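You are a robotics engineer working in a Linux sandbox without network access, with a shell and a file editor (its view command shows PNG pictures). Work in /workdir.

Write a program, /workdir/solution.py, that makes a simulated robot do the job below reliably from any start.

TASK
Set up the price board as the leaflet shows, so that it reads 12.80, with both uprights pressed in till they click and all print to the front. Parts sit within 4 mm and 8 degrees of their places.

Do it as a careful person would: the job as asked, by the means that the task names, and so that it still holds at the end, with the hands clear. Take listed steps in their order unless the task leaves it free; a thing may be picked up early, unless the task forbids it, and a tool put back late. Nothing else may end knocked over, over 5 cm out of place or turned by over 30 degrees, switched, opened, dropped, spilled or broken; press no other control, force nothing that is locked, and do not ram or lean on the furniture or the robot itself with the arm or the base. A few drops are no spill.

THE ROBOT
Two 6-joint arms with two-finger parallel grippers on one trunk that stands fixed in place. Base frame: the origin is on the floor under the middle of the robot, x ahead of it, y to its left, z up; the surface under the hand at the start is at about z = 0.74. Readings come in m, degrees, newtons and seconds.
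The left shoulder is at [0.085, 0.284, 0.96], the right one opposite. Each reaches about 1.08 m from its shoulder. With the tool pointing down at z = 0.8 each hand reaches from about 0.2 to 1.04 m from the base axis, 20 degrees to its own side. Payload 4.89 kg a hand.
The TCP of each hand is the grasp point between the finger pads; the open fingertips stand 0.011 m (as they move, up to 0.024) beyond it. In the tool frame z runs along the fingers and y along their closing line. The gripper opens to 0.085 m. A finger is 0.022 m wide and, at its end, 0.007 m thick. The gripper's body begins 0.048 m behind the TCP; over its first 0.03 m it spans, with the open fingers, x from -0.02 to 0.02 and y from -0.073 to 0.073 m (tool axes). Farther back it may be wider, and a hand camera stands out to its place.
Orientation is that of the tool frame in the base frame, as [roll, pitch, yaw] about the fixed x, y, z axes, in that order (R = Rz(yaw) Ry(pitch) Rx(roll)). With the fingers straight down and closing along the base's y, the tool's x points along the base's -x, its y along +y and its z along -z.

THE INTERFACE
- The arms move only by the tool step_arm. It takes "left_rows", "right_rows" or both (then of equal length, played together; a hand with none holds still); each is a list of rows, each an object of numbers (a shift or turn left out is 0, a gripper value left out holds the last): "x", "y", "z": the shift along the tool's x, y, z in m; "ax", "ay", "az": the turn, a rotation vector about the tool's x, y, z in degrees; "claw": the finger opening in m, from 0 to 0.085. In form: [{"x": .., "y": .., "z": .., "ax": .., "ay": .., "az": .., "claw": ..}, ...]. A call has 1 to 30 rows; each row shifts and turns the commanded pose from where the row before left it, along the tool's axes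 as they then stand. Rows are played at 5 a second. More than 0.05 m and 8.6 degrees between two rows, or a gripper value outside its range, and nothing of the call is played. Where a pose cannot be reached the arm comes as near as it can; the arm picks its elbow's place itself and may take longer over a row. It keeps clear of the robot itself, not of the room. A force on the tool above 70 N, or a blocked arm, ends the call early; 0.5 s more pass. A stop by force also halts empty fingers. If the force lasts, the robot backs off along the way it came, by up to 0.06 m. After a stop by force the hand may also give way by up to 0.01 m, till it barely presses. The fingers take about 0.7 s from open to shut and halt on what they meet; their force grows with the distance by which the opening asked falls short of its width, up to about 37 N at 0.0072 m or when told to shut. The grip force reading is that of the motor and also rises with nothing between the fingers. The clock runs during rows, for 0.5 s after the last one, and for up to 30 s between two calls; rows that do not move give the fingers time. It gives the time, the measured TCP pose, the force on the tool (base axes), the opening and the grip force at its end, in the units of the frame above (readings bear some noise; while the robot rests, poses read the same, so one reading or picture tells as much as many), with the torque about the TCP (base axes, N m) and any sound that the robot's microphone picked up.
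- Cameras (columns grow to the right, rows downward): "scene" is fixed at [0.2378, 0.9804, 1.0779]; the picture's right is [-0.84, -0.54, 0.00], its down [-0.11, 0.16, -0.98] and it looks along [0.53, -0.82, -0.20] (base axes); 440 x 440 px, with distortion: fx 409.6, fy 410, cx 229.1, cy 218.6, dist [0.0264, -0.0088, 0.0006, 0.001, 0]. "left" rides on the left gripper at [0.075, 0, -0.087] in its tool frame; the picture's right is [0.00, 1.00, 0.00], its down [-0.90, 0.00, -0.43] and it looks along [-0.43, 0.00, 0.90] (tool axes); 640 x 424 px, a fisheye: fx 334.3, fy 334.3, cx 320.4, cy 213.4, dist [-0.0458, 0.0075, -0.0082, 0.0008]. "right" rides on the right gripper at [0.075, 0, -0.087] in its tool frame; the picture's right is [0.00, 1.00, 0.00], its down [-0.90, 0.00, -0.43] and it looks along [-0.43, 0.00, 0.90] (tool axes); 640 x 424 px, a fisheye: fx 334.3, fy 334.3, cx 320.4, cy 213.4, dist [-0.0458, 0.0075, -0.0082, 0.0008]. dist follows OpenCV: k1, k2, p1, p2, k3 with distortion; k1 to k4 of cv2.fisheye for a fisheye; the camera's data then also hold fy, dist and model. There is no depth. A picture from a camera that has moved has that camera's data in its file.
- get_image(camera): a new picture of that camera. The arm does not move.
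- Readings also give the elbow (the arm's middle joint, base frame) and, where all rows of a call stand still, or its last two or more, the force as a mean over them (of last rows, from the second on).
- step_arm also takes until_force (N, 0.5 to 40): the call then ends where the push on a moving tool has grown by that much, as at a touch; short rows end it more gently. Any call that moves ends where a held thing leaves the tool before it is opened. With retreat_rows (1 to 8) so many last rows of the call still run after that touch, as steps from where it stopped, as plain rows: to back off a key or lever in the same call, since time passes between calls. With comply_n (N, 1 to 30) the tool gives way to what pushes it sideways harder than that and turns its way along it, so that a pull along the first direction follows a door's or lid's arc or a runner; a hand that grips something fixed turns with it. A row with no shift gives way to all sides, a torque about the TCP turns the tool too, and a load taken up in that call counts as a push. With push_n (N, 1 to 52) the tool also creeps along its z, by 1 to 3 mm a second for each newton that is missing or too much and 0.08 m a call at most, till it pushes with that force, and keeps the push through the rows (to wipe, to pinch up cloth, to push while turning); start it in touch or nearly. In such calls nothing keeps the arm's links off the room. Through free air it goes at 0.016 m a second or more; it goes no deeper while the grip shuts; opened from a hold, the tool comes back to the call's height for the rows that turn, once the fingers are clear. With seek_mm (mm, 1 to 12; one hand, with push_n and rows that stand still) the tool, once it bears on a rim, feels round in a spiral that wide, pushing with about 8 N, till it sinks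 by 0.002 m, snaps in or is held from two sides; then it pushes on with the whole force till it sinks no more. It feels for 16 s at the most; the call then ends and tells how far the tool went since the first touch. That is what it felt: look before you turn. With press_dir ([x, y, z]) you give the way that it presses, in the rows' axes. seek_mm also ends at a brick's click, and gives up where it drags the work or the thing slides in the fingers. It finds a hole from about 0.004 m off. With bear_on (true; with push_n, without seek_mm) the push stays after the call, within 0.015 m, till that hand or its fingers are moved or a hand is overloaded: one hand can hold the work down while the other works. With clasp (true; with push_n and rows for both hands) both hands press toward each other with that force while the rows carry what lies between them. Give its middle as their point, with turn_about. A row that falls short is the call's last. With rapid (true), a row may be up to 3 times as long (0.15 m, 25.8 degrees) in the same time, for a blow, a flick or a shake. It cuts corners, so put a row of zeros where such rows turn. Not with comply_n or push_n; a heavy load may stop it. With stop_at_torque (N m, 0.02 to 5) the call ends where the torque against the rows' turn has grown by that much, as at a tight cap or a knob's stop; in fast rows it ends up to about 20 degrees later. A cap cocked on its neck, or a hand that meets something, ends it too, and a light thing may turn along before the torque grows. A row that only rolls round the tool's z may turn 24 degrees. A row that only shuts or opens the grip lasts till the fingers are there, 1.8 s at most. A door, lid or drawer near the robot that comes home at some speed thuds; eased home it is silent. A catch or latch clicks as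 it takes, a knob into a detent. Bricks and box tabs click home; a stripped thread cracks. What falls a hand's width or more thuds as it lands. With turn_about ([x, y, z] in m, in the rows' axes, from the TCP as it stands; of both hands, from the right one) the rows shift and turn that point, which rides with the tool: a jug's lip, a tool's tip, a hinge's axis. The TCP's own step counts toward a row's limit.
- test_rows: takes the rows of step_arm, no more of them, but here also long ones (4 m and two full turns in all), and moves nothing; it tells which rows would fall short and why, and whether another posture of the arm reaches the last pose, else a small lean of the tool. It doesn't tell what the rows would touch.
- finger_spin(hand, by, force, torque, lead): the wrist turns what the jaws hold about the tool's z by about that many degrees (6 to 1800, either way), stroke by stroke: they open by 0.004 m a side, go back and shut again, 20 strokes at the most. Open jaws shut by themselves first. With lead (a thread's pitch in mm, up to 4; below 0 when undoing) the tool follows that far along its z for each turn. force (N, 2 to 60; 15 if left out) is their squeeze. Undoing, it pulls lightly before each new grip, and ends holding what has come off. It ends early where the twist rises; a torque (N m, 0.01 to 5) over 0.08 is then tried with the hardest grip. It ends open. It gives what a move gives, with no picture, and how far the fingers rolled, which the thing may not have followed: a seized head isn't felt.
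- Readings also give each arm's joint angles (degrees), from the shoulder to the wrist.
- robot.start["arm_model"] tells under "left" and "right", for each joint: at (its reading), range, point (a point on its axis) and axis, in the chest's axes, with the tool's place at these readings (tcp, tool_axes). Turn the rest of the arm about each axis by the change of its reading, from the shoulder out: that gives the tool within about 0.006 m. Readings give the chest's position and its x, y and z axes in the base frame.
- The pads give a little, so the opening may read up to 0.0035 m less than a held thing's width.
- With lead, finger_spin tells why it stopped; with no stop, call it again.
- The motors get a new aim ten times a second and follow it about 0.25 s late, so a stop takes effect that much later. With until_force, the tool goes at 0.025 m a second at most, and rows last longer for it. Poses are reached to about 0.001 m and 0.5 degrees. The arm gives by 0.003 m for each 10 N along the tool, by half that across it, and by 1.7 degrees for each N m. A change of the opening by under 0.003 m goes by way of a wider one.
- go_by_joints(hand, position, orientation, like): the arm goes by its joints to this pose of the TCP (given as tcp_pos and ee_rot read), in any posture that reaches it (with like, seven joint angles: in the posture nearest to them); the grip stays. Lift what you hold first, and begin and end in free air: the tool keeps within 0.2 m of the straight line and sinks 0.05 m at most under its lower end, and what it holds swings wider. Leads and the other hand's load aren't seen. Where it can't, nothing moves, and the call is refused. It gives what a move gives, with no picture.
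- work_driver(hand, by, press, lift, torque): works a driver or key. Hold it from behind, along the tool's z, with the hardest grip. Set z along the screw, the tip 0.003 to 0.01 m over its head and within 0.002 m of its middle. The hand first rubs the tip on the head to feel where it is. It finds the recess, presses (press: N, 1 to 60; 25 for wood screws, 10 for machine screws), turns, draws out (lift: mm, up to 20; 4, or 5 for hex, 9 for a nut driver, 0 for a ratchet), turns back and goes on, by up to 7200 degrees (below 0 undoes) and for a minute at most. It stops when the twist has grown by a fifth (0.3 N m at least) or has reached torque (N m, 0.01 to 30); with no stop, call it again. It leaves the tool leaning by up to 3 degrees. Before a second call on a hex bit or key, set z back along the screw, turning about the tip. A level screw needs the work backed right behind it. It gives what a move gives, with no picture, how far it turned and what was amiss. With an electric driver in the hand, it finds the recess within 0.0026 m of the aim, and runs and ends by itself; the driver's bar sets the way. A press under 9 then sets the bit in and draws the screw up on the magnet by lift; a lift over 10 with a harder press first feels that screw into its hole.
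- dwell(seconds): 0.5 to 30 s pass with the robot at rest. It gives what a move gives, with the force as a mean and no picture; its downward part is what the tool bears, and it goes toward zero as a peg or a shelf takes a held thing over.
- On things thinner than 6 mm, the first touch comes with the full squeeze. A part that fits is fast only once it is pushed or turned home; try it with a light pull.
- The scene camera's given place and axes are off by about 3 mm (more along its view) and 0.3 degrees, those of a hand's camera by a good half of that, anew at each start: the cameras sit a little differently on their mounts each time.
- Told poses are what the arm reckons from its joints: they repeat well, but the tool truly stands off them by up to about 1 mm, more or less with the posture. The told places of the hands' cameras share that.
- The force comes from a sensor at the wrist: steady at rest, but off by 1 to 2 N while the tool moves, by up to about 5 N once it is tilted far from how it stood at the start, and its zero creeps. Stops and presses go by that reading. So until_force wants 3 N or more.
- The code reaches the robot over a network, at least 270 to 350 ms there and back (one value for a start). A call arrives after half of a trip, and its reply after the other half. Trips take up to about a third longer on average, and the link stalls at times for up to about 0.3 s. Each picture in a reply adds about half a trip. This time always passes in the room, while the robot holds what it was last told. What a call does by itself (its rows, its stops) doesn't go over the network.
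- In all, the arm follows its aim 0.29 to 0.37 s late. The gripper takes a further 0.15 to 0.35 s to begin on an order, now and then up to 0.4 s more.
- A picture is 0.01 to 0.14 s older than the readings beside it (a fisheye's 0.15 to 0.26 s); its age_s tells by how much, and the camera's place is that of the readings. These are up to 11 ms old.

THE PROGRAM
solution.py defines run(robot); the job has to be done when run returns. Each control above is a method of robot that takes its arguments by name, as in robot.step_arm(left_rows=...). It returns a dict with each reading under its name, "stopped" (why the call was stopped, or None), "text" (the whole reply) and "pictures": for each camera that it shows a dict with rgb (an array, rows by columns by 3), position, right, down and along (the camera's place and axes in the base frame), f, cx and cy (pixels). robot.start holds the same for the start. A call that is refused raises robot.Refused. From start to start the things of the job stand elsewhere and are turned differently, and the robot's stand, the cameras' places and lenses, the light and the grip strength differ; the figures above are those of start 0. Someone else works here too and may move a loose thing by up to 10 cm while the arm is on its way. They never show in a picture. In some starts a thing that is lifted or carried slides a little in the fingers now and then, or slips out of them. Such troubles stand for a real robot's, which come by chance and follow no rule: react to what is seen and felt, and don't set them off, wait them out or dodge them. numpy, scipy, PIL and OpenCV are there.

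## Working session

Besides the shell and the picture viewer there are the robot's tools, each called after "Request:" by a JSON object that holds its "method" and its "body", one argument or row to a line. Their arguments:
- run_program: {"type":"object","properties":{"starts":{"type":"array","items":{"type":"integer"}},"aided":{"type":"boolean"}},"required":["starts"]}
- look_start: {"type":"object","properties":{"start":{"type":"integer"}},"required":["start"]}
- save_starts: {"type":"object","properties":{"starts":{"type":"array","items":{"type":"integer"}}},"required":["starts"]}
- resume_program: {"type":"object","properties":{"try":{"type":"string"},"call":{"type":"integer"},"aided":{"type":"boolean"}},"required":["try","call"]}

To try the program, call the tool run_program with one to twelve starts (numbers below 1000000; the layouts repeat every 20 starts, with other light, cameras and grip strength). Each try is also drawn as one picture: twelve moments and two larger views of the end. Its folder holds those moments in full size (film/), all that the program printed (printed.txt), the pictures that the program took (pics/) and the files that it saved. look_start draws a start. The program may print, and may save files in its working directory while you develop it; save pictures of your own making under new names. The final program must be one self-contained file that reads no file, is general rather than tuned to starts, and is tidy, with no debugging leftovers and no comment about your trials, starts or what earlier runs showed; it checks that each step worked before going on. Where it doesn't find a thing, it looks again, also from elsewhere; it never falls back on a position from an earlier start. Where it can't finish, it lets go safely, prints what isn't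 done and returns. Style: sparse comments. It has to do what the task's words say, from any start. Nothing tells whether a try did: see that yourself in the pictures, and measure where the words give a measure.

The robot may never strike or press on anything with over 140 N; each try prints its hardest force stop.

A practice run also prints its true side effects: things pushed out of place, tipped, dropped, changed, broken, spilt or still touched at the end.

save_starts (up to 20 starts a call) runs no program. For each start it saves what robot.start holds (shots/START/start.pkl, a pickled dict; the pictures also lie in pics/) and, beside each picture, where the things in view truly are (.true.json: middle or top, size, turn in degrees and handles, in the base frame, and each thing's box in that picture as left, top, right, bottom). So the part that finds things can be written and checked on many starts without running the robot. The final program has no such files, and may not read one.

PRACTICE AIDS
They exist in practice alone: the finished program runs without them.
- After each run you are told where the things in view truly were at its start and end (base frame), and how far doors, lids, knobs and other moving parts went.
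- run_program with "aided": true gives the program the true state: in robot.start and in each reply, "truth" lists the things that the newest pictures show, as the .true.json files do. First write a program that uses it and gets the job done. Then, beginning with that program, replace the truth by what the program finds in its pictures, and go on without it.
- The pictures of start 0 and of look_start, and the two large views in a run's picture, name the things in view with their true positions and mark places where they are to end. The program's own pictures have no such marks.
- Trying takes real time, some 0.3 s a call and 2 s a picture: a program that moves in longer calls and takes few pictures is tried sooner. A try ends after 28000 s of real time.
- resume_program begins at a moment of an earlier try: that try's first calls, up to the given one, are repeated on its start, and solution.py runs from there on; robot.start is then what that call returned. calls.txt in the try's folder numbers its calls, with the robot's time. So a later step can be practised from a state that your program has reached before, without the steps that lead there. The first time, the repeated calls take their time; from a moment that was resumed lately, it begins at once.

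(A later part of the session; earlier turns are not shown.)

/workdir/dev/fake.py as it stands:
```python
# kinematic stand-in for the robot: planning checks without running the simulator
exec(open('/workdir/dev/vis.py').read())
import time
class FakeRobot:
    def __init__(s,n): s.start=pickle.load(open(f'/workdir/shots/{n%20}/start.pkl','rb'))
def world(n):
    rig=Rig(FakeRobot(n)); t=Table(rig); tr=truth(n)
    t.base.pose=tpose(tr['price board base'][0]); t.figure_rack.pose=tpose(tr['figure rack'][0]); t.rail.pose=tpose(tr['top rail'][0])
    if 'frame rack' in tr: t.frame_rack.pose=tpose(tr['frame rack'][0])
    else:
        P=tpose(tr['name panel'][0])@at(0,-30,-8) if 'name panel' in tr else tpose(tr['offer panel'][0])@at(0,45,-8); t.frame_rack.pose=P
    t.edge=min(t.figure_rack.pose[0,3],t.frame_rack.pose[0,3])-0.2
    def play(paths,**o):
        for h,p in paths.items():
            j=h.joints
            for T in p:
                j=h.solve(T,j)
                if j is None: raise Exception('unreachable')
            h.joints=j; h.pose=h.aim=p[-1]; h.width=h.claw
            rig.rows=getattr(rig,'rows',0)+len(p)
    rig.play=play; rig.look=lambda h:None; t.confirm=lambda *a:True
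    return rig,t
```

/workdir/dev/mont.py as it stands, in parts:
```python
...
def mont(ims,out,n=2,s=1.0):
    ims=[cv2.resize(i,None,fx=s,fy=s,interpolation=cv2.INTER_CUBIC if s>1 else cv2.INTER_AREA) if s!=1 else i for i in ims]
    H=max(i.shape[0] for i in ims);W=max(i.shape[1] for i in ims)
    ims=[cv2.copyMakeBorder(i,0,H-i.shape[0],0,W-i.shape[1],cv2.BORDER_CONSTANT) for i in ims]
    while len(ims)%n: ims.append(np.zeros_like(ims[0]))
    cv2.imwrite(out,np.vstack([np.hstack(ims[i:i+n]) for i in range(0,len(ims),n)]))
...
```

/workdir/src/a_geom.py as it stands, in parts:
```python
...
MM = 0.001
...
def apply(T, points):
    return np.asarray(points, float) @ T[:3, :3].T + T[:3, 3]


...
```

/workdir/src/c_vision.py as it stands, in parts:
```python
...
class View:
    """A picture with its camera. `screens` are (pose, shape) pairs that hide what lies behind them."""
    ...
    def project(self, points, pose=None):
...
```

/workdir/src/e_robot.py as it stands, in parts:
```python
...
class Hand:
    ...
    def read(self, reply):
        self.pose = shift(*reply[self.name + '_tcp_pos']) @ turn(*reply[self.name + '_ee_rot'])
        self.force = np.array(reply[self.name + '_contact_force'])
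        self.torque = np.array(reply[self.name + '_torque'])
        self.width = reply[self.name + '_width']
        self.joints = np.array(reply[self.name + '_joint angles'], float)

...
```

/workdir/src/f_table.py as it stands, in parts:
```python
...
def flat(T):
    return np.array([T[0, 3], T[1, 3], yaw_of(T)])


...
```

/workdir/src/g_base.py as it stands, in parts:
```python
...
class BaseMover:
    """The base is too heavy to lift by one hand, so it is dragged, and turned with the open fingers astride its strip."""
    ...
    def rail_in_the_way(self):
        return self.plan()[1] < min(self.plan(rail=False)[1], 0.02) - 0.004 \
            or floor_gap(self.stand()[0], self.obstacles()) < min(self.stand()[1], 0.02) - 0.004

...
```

View /workdir/runs/008_start1/film.png

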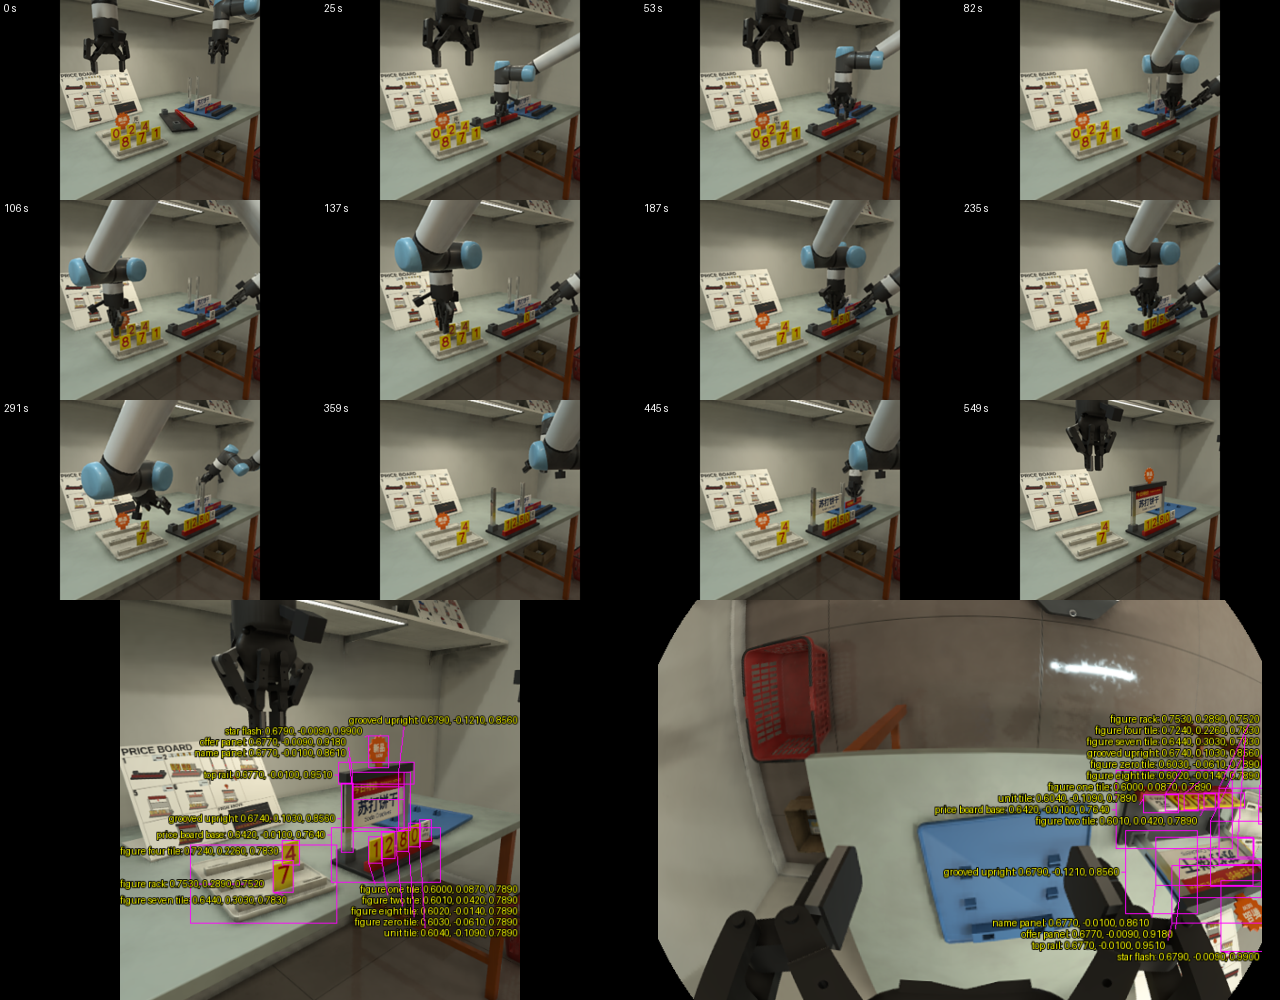

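```bash
cd /workdir && ls -la v | head -50; cat runs/008_start1/printed.txt | head -120
```

```text
total 18940
drwxr-xr-x 2 agent agent    4096 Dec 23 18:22 .
drwxr-xr-x 9 agent agent    4096 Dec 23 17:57 ..
-rw-r--r-- 1 agent agent 1973521 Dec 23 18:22 a.png
-rw-r--r-- 1 agent agent 4295454 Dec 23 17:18 all_left.png
-rw-r--r-- 1 agent agent 4386843 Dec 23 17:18 all_right.png
-rw-r--r-- 1 agent agent 4521380 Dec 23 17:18 all_scene.png
-rw-r--r-- 1 agent agent  434913 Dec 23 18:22 b.png
-rw-r--r-- 1 agent agent 1269409 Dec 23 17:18 left.png
-rw-r--r-- 1 agent agent 1122226 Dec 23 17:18 right.png
-rw-r--r-- 1 agent agent 1371211 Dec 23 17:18 scene.png
base [764.69 -12.53 -28.16] False
base [764.88 -12.25 -88.91] False
base [641.6   -9.5  -89.02] True
figures [0.93 0.87 0.92 0.89 0.9  0.9 ] [3 2 4 5 1 0]
take unit tile [-1.9  -0.27  0.16  0.03  0.02 -0.02]
  69.0 l gripped    p [813.8 215.1 808.4] e [-0.1  0.  -0.2] [-0.1 -0.2 -0.2] F [ 0.2 -0.4  0.4] T [0.05 0.02 0.02] w 4.1 
  71.0 l drawn      p [813.1 214.6 840.4] e [-0.8 -0.5 -0.2] [-0.1 -0.1 -0.2] F [ 0.1  0.4 -0.5] T [-0.05  0.01  0.01] w 4.1 
  sight base 0.87/257 unit tile 0.79/46 [ 0.54 -0.24  0.06 -0.12 -0.57 -0.3 ] sd [0.59 0.51 0.45 0.27 0.41 0.36]
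     at [-0.72 -0.09 23.31 -0.16  0.21  0.26] [-0.3 -0.6 -0.2] [ 0.11 -0.06  0.03]
     at [-0.12 -0.2   1.01 -0.05  0.01  0.06] [-0.4 -0.9  0.8] [ 0.16 -0.08  0.03]
  sight base 0.83/241 unit tile 0.79/41 [ 0.38 -0.05 -0.96 -0.15 -0.23  0.4 ] sd [0.74 0.72 0.44 0.4  0.56 0.38]
  ends [ 0.38  0.01  0.24 -0.22 -0.22  0.4 ]
take tile 0 [ 0.66 -0.41 -0.4  -0.01 -0.01 -0.13]
 105.7 l gripped    p [742.2 357.7 807.2] e [ 0.6  0.4 -0.5] [ 0.1 -0.1 -0.1] F [ 1.1 -0.6 -0.4] T [ 0.06 -0.05  0.04] w 4.1 
 107.7 l drawn      p [742.2 357.6 839.2] e [ 0.6  0.3 -0.5] [ 0.1  0.  -0.2] F [ 0.3 -0.9 -0.2] T [0.13 0.04 0.01] w 4.1 
  sight base 0.86/239 tile 0 0.70/38 [ 1.14  0.23  0.94 -0.09 -0.66  0.29] sd [0.63 0.49 0.46 0.24 0.52 0.38]
     at [-0.28  0.55 23.08  0.14 -0.08  0.22] [ 0.2 -0.8  0.4] [0.12 0.02 0.03]
     at [ 0.83 -0.    1.09  0.14 -0.08 -0.28] [ 0.  -0.7  0.3] [ 0.08 -0.03  0.02]
  sight base 0.80/242 tile 0 0.78/38 [-0.77  0.12 -0.59 -0.24  0.49 -0.08] sd [0.77 0.75 0.42 0.48 0.7  0.47]
  ends [ 0.03 -0.09  0.57 -0.12  0.44 -0.36]
take tile 8 [ 0.89 -0.59 -0.12 -0.01 -0.    0.11]
 143.1 l gripped    p [652.1 369.5 808.7] e [1.1 0.1 0.5] [ 0.1 -0.3 -0.2] F [ 1.3 -0.7  0.4] T [ 0.08 -0.08  0.03] w 4.1 
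 145.0 l drawn      p [652.1 369.2 840.4] e [ 1.1 -0.2  0.2] [ 0.2 -0.2 -0.2] F [-0.1 -0.6 -0.8] T [ 0.09 -0.02  0.01] w 4.1 
  sight base 0.83/244 tile 8 0.78/42 [ 0.8   0.26 -0.33 -0.05 -0.5   0.45] sd [0.58 0.48 0.45 0.25 0.34 0.36]
     at [-0.11  0.44 23.26  0.05  0.13 -0.21] [ 0.2 -0.8  0.5] [0.11 0.03 0.03]
     at [ 0.27  0.2   0.86 -0.05  0.03  0.4 ] [-0.3 -0.5  1.9] [ 0.01 -0.08  0.02]
  sight base 0.73/242 tile 8 0.81/38 [-0.47 -0.   -0.37  0.09  0.16 -0.2 ] sd [0.75 0.93 0.41 0.72 0.63 0.5 ]
  ends [-0.38  0.11  0.5   0.03  0.32  0.09]
take tile 2 [-1.49  0.11  0.03 -0.02  0.    0.24]
 180.3 l gripped    p [732.8 293.  807.6] e [ 0.2 -0.   0.4] [-0.4 -0.2 -0.2] F [ 1.6 -1.2 -0.2] T [ 0.13 -0.08  0.  ] w 4.1 
 182.3 l drawn      p [733.  292.8 839.9] e [ 0.4 -0.2  0.7] [-0.1  0.2 -0.2] F [ 0.  -0.9 -0.1] T [ 0.13 -0.01  0.01] w 4.1 
  sight base 0.77/219 tile 2 0.74/40 [ 1.27  0.11  0.31 -0.17 -0.42  0.47] sd [0.59 0.48 0.45 0.24 0.38 0.39]
     at [-0.46  0.07 23.45 -0.1   0.25 -0.15] [ 0.  -0.3  0. ] [ 0.03 -0.02  0.03]
     at [ 0.21  0.01  1.05 -0.1   0.05  0.25] [-0.1 -1.   1.4] [ 0.05 -0.08  0.03]
  sight base 0.69/215 tile 2 0.81/42 [-0.97 -0.15 -0.5  -0.16  0.29 -0.26] sd [0.75 0.68 0.43 0.41 0.55 0.38]
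  ends [-0.78 -0.31  0.61 -0.37  0.36 -0.01]
take tile 1 [ 0.77 -0.1   0.   -0.05  0.01  0.04]
 216.9 l gripped    p [634.9 238.8 807.6] e [-0.5  0.  -0.7] [-0.1 -0.1  0. ] F [ 0.1 -0.6  0.5] T [ 0.08 -0.04  0.02] w 4.1 
 218.9 l drawn      p [634.8 238.8 839.4] e [-0.6  0.  -0.9] [-0.  0.  0.] F [-0.2 -0.7 -0.1] T [ 0.1  -0.04  0.01] w 4.1 
  sight base 0.64/142 tile 1 0.68/41 [ 0.49 -0.13  0.89 -0.08  0.95  0.02] sd [0.6  0.5  0.46 0.25 0.37 0.34]
     at [ 0.03 -0.14 23.21 -0.03  0.05 -0.14] [-0.2 -0.8 -0.5] [ 0.12 -0.04  0.04]
     at [-0.11 -0.29  1.41 -0.03  0.15  0.36] [ 0.3 -0.9  1.8] [ 0.12 -0.07  0.  ]
  sight base 0.56/141 tile 1 0.85/40 [-0.12  0.33 -0.78 -0.11  0.13  0.03] sd [0.77 0.83 0.46 0.56 0.59 0.56]
  ends [-0.38 -0.12  0.57 -0.14  0.28  0.36]
take upright [ 0.86  1.31  0.27  0.02 -0.    0.05]
 254.9 r gripped    p [ 888.9 -266.9  860.6] e [-0.5  2.7  0.1] [ 0.1 -0.1  0.3] F [ 0.   2.1 -0.2] T [-0.26 -0.04 -0.19] w 20.1 
 257.1 r drawn      p [ 888.6 -267.8  901.2] e [-0.8  1.8  0.7] [ 0.1 -0.1  0.3] F [-0.3  1.9 -0.8] T [-0.22  0.   -0.17] w 20.1 
  sight base 0.92/159 upright 0.94/62 [ 0.63  0.01  1.62 -0.05 -0.1  -0.1 ] sd [0.62 0.57 0.57 0.27 0.18 0.54]
  sight base 0.92/159 upright 0.94/62 [ 0.11 -0.1  -0.69 -0.02  0.03 -0.1 ] sd [0.61 0.56 0.63 0.27 0.17 0.54]
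     at [-0.42 -0.56 31.2  -0.19 -0.11 -0.24] [ 0.5  2.3 -0.4] [-0.26  0.1  -0.18]
!! 271.1 hover upright heard: snap [[644.0, -1.0, 886.0, 85.3], [679.0, -121.0, 867.0, 20.1]]
     at [0.02 0.72 2.4  0.41 0.12 0.25] [-0.1  2.8 -0.1] [-0.34 -0.23 -0.2 ]
     on [-0.05  2.31  2.24  1.51  0.05  0.09] [-0.5 -3.9 20.4] [-0.48 -0.05 -0.13]
  sight base 0.88/154 upright 0.90/77 [-0.17 -2.   -0.   -1.21 -0.02  0.15] sd [0.65 0.7  3.   0.23 0.14 0.76]
  ends [-0.02 -0.29  2.3  -0.08  0.01  0.54]
take upright [ 0.22 -0.02  0.37  0.02 -0.    0.04]
 298.5 r gripped    p [ 900.5 -366.6  861.3] e [-0.4  1.9 -1.2] [ 0.3 -0.   0.3] F [0.7 2.5 0.6] T [-0.25  0.12 -0.17] w 20.1 
 300.7 r drawn      p [ 900.5 -366.4  900.8] e [-0.4  2.1 -1.7] [ 0.2 -0.   0.4] F [ 0.   1.4 -1. ] T [-0.16  0.03 -0.12] w 20.1 
  sight base 0.83/131 upright 0.93/62 [ 0.32  0.58  1.23  0.03  0.15 -0.05] sd [0.61 0.56 0.54 0.27 0.17 0.54]
  sight base 0.80/126 upright 0.96/64 [ 0.18 -0.02 -0.17 -0.11 -0.   -0.02] sd [0.61 0.55 0.53 0.27 0.17 0.54]
     at [ 0.42  0.08 30.65  0.07 -0.26 -0.2 ] [-0.5  2.  -1.6] [-0.23 -0.1  -0.15]
!! 315.9 hover upright heard: snap [[641.0, 223.0, 884.0, 85.3], [674.0, 103.0, 867.0, 20.1]]
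     at [-0.29  0.39  3.14  0.27  0.12  0.02] [-0.7  1.3  0.9] [-0.25 -0.05 -0.14]
     on [-0.4   1.32  3.07  0.97  0.12  0.02] [ 0.8 -2.2 19.6] [-0.42 -0.02 -0.13]
RETRY upright
!! 320.3 hover upright heard: pop [[641.0, 223.0, 884.0, 85.3], [673.0, 104.0, 893.0, 20.1]]
  sight base 0.79/114 upright 0.98/56 [ 0.97 -0.57 -0.38 -0.36 -0.24  0.01] sd [0.63 0.53 0.68 0.24 0.17 0.68]
  sight base 0.79/113 upright 0.98/53 [-0.   -0.35  0.07 -0.08  0.05  0.03] sd [0.63 0.58 0.71 0.35 0.17 0.68]
     at [ 0.19 -0.52 30.79 -0.21 -0.18  0.32] [ 0.6  2.1 -1. ] [-0.24  0.09 -0.16]
!! 332.1 hover upright heard: snap [[672.0, 235.0, 897.0, 85.3], [673.0, 103.0, 867.0, 20.1]]
     at [-0.03  0.36  2.09 -0.   -0.18 -0.18] [-0.7  2.2 -0.6] [-0.3  -0.23 -0.18]
     on [-0.13  1.11  2.1   0.6  -0.18 -0.18] [ 0.6 -1.3 17.8] [-0.48 -0.03 -0.19]
  sight base 0.77/114 upright 0.94/66 [-0.14 -0.7   0.   -0.75  0.04  0.81] sd [0.71 0.7  3.   0.21 0.15 1.87]
  ends [-0.1   0.29  2.   -0.15 -0.16  0.39]
take name panel [ 0.3   0.39 -0.02 -0.03 -0.    0.1 ]
 391.1 r gripped    p [ 818.6 -325.7  814.5] e [ 0.   1.8 -0.7] [ 0.1 -0.3 -0.1] F [ 0.2  1.2 -0.4] T [-0.16  0.02  0.01] w 4.1 
 393.2 r drawn      p [ 818.5 -325.9  846.3] e [-0.1  1.6 -0.9] [ 0.1 -0.2 -0.1] F [ 0.   1.5 -1.7] T [-0.21  0.01 -0.01] w 4.1 
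  sight base 0.75/101 upright 0.89/31 upright 0.93/37 name panel 0.91/64 [ 0.85  0.27  0.28 -0.02  0.26 -0.35] sd [0.76 0.49 0.53 0.57 0.18 0.17]
     at [ -0.03   0.11 137.26  -0.09   0.01  -0.18] [-0.2  0.7 -0.6] [-0.09 -0.01  0.01]
     at [ 0.64  0.31  1.26 -0.09  0.01  0.12] [-0.3  0.1  0.8] [-0.03  0.07 -0.06]
  sight base 0.85/107 upright 0.80/28 upright 0.80/41 name panel 0.94/118 [-0.    0.03  0.03  0.57  0.04  0.25] sd [2.   0.56 0.58 0.14 0.23 0.15]
  ends [0.54 0.53 1.36 0.49 0.06 0.28]
take offer panel [ 0.3   1.16  0.3   0.01  0.   -0.13]
 442.6 r gripped    p [ 744.2 -334.7  787.2] e [-0.7  0.8 -0.5] [ 0.  -0.2 -0.1] F [ 1.2  0.9 -0.3] T [-0.14  0.04  0.07] w 4.1 
 444.6 r drawn      p [ 744.5 -334.7  819.1] e [-0.4  0.8 -0.6] [ 0.  -0.2  0. ] F [-0.5 -0.1 -1.4] T [ 0.03 -0.05  0.01] w 4.1 
  sight base 0.82/111 upright 0.86/25 upright 0.85/28 offer panel 0.77/72 [ 0.83  0.47  0.27  0.33  0.24 -0.08] sd [0.73 0.49 0.5  0.65 0.15 0.16]
     at [-0.26 -0.41 63.23 -0.01 -0.21 -0.28] [ 0.   0.2 -0.5] [-0.03  0.01  0.01]
     at [-0.73 -0.06  1.12 -0.01  0.3  -0.19] [-1.9  0.5 -0.1] [-0.15 -0.03  0.04]
  sight base 0.76/112 upright 0.90/27 upright 0.83/40 offer panel 0.86/97 [ 0.   -0.02  0.01  0.36 -0.35 -0.01] sd [2.   0.55 0.51 0.22 0.19 0.15]
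  ends [-0.59  0.66  1.21  0.25 -0.05 -0.12]
take top rail [ 1.56 -0.52 -0.1   0.   -0.   -0.03]
 479.7 r gripped    p [ 681.9 -341.7  776. ] e [-1.5  1.3 -0.5] [ 0.1 -0.2 -0.1] F [-1.3  0.5 -0.3] T [-0.32 -0.18  0.02] w 24.1 
 481.7 r drawn      p [ 681.3 -341.7  807.5] e [-2.1  1.3 -1. ] [ 0.  -0.2 -0.2] F [-0.5  0.4 -1.5] T [-0.08 -0.02  0.  ] w 24.1 
  sight base 0.68/73 upright 0.96/25 upright 0.77/23 top rail 0.89/93 [ 1.69  0.38 -0.08 -0.05  0.12  0.26] sd [0.6  0.49 0.47 0.42 0.13 0.17]
     at [-0.43 -0.04 18.79 -0.07 -0.12  0.29] [-0.2  1.1 -1. ] [-0.18 -0.02  0.02]
     at [ 0.1   0.43 -0.92  0.04  0.18 -0.31] [0.1 0.8 0.9] [-0.14  0.01 -0.04]
  sight base 0.69/70 upright 0.95/21 upright 0.75/18 top rail 0.73/105 [-0.1  -0.28 -0.91  0.13 -0.08 -0.23] sd [0.64 0.59 0.52 0.48 0.14 0.15]
  ends [ 1.1   0.43 -1.61  0.18  0.09  0.4 ]
take star [-0.82  0.33  0.4  -0.01 -0.01 -0.09]
 520.0 l gripped    p [822.6 281.5 821.5] e [0.9 1.6 0.1] [ 0.3 -0.1  0.2] F [-0.1 -1.2  0.9] T [ 0.14 -0.02  0.02] w 2.7 
 521.9 l drawn      p [822.6 281.5 853.8] e [0.9 1.6 0.4] [ 0.3 -0.1  0.2] F [-0.4 -0.7 -0.1] T [ 0.1  -0.06  0.01] w 2.7 
  sight base 0.71/81 top rail 0.63/83 star 0.56/27 [ 1.74  0.78  0.9   0.02  0.61 -0.22] sd [0.75 0.48 0.6  0.41 0.5  0.41]
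     at [ 0.38  0.07 21.36 -0.08 -0.35  0.03] [-0.4 -0.9  1.1] [ 0.12 -0.06  0.01]
     at [-0.42  0.13 -1.47 -0.08  0.35  0.03] [-0.2 -1.1  2.1] [0.12 0.   0.02]
  sight base 0.67/74 top rail 0.70/105 star 0.66/23 [ 0.61 -1.11  0.26 -0.67  0.05  1.47] sd [0.76 1.07 0.54 0.57 0.43 1.16]
  ends [ 0.14  0.36 -1.2  -0.75  0.4   1.61]
                                                                                                    
                                                                                                    
                                                                                                    
                                                                                                    
                                                                                                    
                                                                                                    
                                                                                                    
                                                                                                    
                                                                                                    
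                                                                                                    
                                                                                                    
                                                                                                    
                                                                                                    
                                                                                                    
```

```bash
cd /workdir && ls runs/002_start0 runs/002_start0/pics | head -40; ls runs/003_start8/pics | head; cat dev/e1.py
```

```text
runs/002_start0:
calls.txt
film
film.png
pics
printed.txt
solution.py

runs/002_start0/pics:
000_left.json
000_left.png
000_right.json
000_right.png
000_scene.json
000_scene.png
002_left.json
002_left.png
004_left.json
004_left.png
007_left.json
007_left.png
009_left.json
009_left.png
012_left.json
012_left.png
014_left.json
014_left.png
017_left.json
017_left.png
019_left.json
019_left.png
000_left.json
000_left.png
000_right.json
000_right.png
000_scene.json
000_scene.png
006_right.json
006_right.png
009_right.json
009_right.png
def run(robot):
    b=Bot(robot)
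    print([m for m in dir(robot) if not m.startswith('_')])
    r=b.go('left',[0.66,0.39,1.05],DOWN)
    print(r['text']); print(r.keys(), r['pictures'].keys())
    r=robot.get_image(camera='left'); print(r['text']); print(r.keys())
    # leaflet
    b.lookat('left',[0.72,0.33,1.05],[1.0,0.33,0.87]); b.snap('left')
    for y in (0.45,0.33,0.21):
        b.lookat('left',[0.85,y,1.05],[1.03,y,0.95]); b.snap('left')
    for y in (0.21,0.33,0.45):
        b.lookat('left',[0.82,y,0.99],[0.99,y,0.86]); b.snap('left')
```

```bash
cd /workdir && python3 -c "
import cv2
im=cv2.imread('runs/002_start0/pics/004_left.png')[::-1,::-1]
cv2.imwrite('v/a.png',cv2.resize(im,None,fx=2.2,fy=2.2,interpolation=cv2.INTER_CUBIC))"
```

```text
(no output)
```

View /workdir/v/a.png

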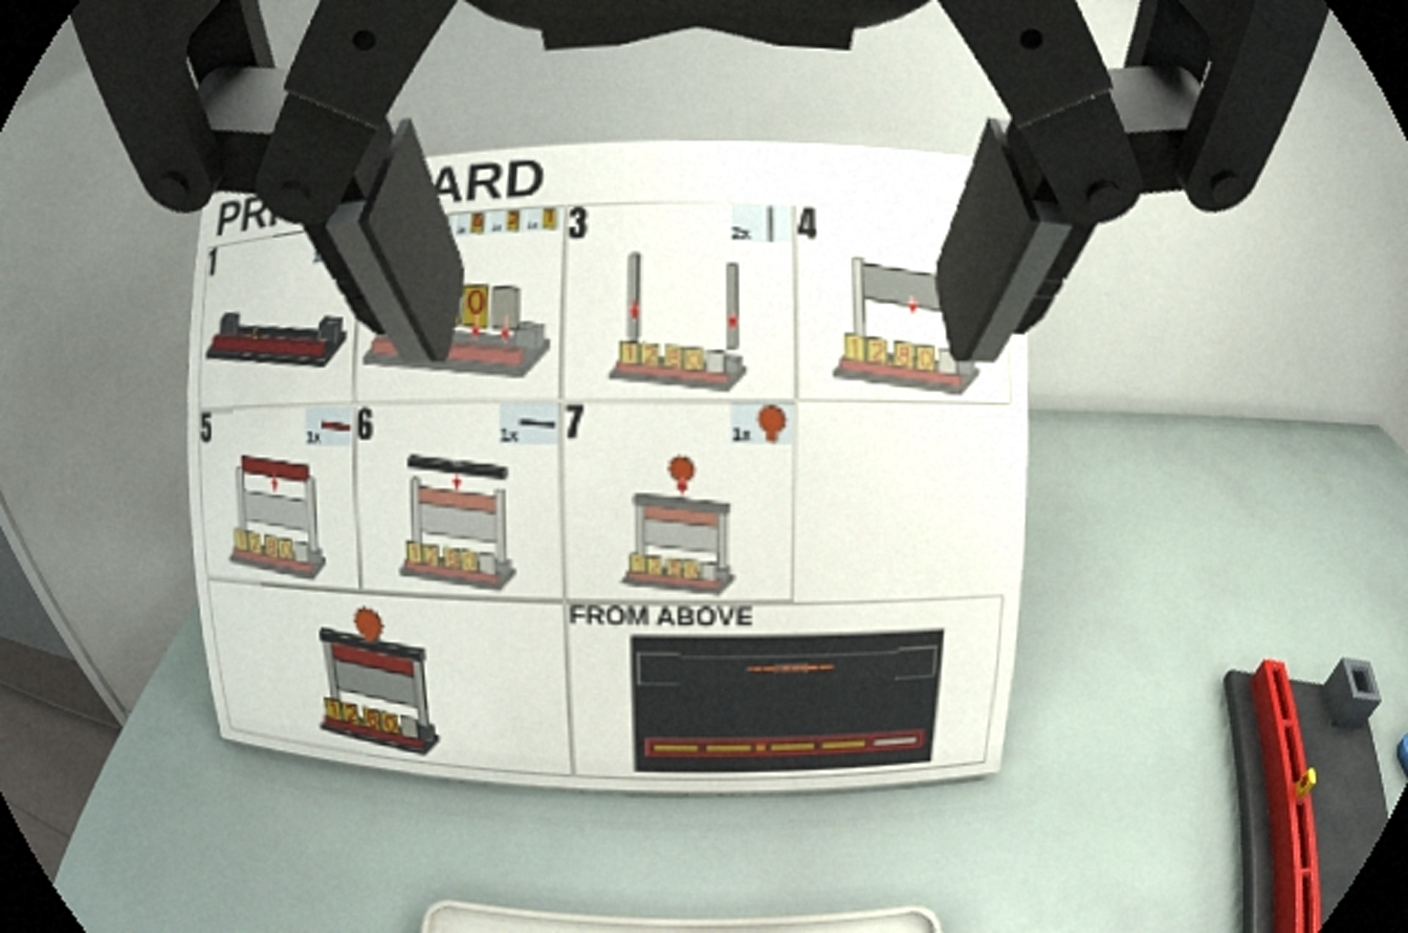

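```bash
cd /workdir && cat > /tmp/c.py <<'E'
exec(open('/workdir/dev/fake.py').read())
ims=[]
for n in range(20):
    rig,t=world(n); p=rig.robot.start['pictures']['scene']; v=View(p)
    im=np.ascontiguousarray(p['rgb'][:,:,::-1]); im=cv2.resize(im,None,fx=1,fy=1)
    R=t.figure_rack.pose
    for y in (200,250,300):
        P=apply(R,np.array([[-250,y,0],[250,y,0]])*MM); uv=v.project(P).astype(int); cv2.line(im,tuple(uv[0]),tuple(uv[1]),(0,255,0))
    for x in (-200,0,200):
        P=apply(R,np.array([[x,200,0],[x,300,0]])*MM); uv=v.project(P).astype(int); cv2.line(im,tuple(uv[0]),tuple(uv[1]),(0,255,0))
    ims.append(lab(im[110:400,0:330],n))
    m=BaseMover(t)
    print(n,flat(R)*[1000,1000,1],flat(t.frame_rack.pose)*[1000,1000,1],'base',flat(t.base.pose)*[1000,1000,1],'rail',flat(t.rail.pose)*[1000,1000,1],m.rail_in_the_way())
mont(ims,'v/a.png',5,1)
E
python3 /tmp/c.py
```

```text
0 [694. 338. -90.] [ 700. -275.  -90.] base [795. -11. 158.] rail [ 592. -275.  -90.] False
1 [754. 289. -98.] [ 789. -330.  -83.] base [765. -13. -28.] rail [ 682. -343.  -83.] False
2 [793. 354. -87.] [ 808. -272.  -88.] base [855. -25. 173.] rail [ 634. -266.   86.] False
3 [792. 330. -85.] [ 821.29 -289.18  -82.  ] base [ 837.   35. -140.] rail [ 714. -304.  -82.] False
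4 [671. 339. -90.] [ 718. -255. -101.] base [935.  18. 169.] rail [ 612. -235. -101.] False
5 [641. 334. -94.] [ 652. -275.  -92.] base [ 611.  126. -177.] rail [ 544. -271.  -92.] False
6 [784. 290. -80.] [ 800. -325.  -90.] base [990. -69. -10.] rail [658.  15. -69.] True
7 [759. 286. -89.] [ 786. -328.  -88.] base [698.  23.   8.] rail [ 702. -133.   10.] True
8 [802. 387. -98.] [ 800. -225.  -90.] base [802.  97. -82.] rail [ 692. -225.  -90.] False
9 [714. 330. -89.] [ 734. -269.  -89.] base [739.  23. 150.] rail [ 626. -271.  -89.] False
10 [734. 385. -82.] [ 790. -231.  -84.] base [797.  86.   4.] rail [ 683. -242.  -84.] False
11 [684. 286. -92.] [ 735.29 -345.18  -82.  ] base [674. -15. -40.] rail [ 528. -421.  -94.] False
12 [644. 293. -93.] [ 675. -337.  -86.] base [659. -29. 151.] rail [ 567. -344.  -86.] False
13 [699. 191. -86.] [ 724. -430.  -87.] base [ 856. -179. -177.] rail [ 534. -454.   92.] False
14 [647. 387. -88.] [ 651. -222.  -90.] base [ 866.   43. -169.] rail [ 543. -221.  -90.] False
15 [789. 252. -89.] [ 797. -393.  -80.] base [1002. -106.  164.] rail [ 690. -412.  -80.] False
16 [680. 352. -89.] [ 705. -273.  -91.] base [717.  22.   2.] rail [ 960. -241.  -69.] False
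17 [808. 353. -86.] [ 800. -275.  -90.] base [790.  42. 106.] rail [1059. -189.  -97.] False
18 [703. 201. -77.] [ 700. -425.  -90.] base [ 780. -108.  105.] rail [ 592. -425.  -90.] False
19 [738. 285. -84.] [ 764. -330.  -89.] base [743.  63.   2.] rail [ 577. -276.  -93.] True
```

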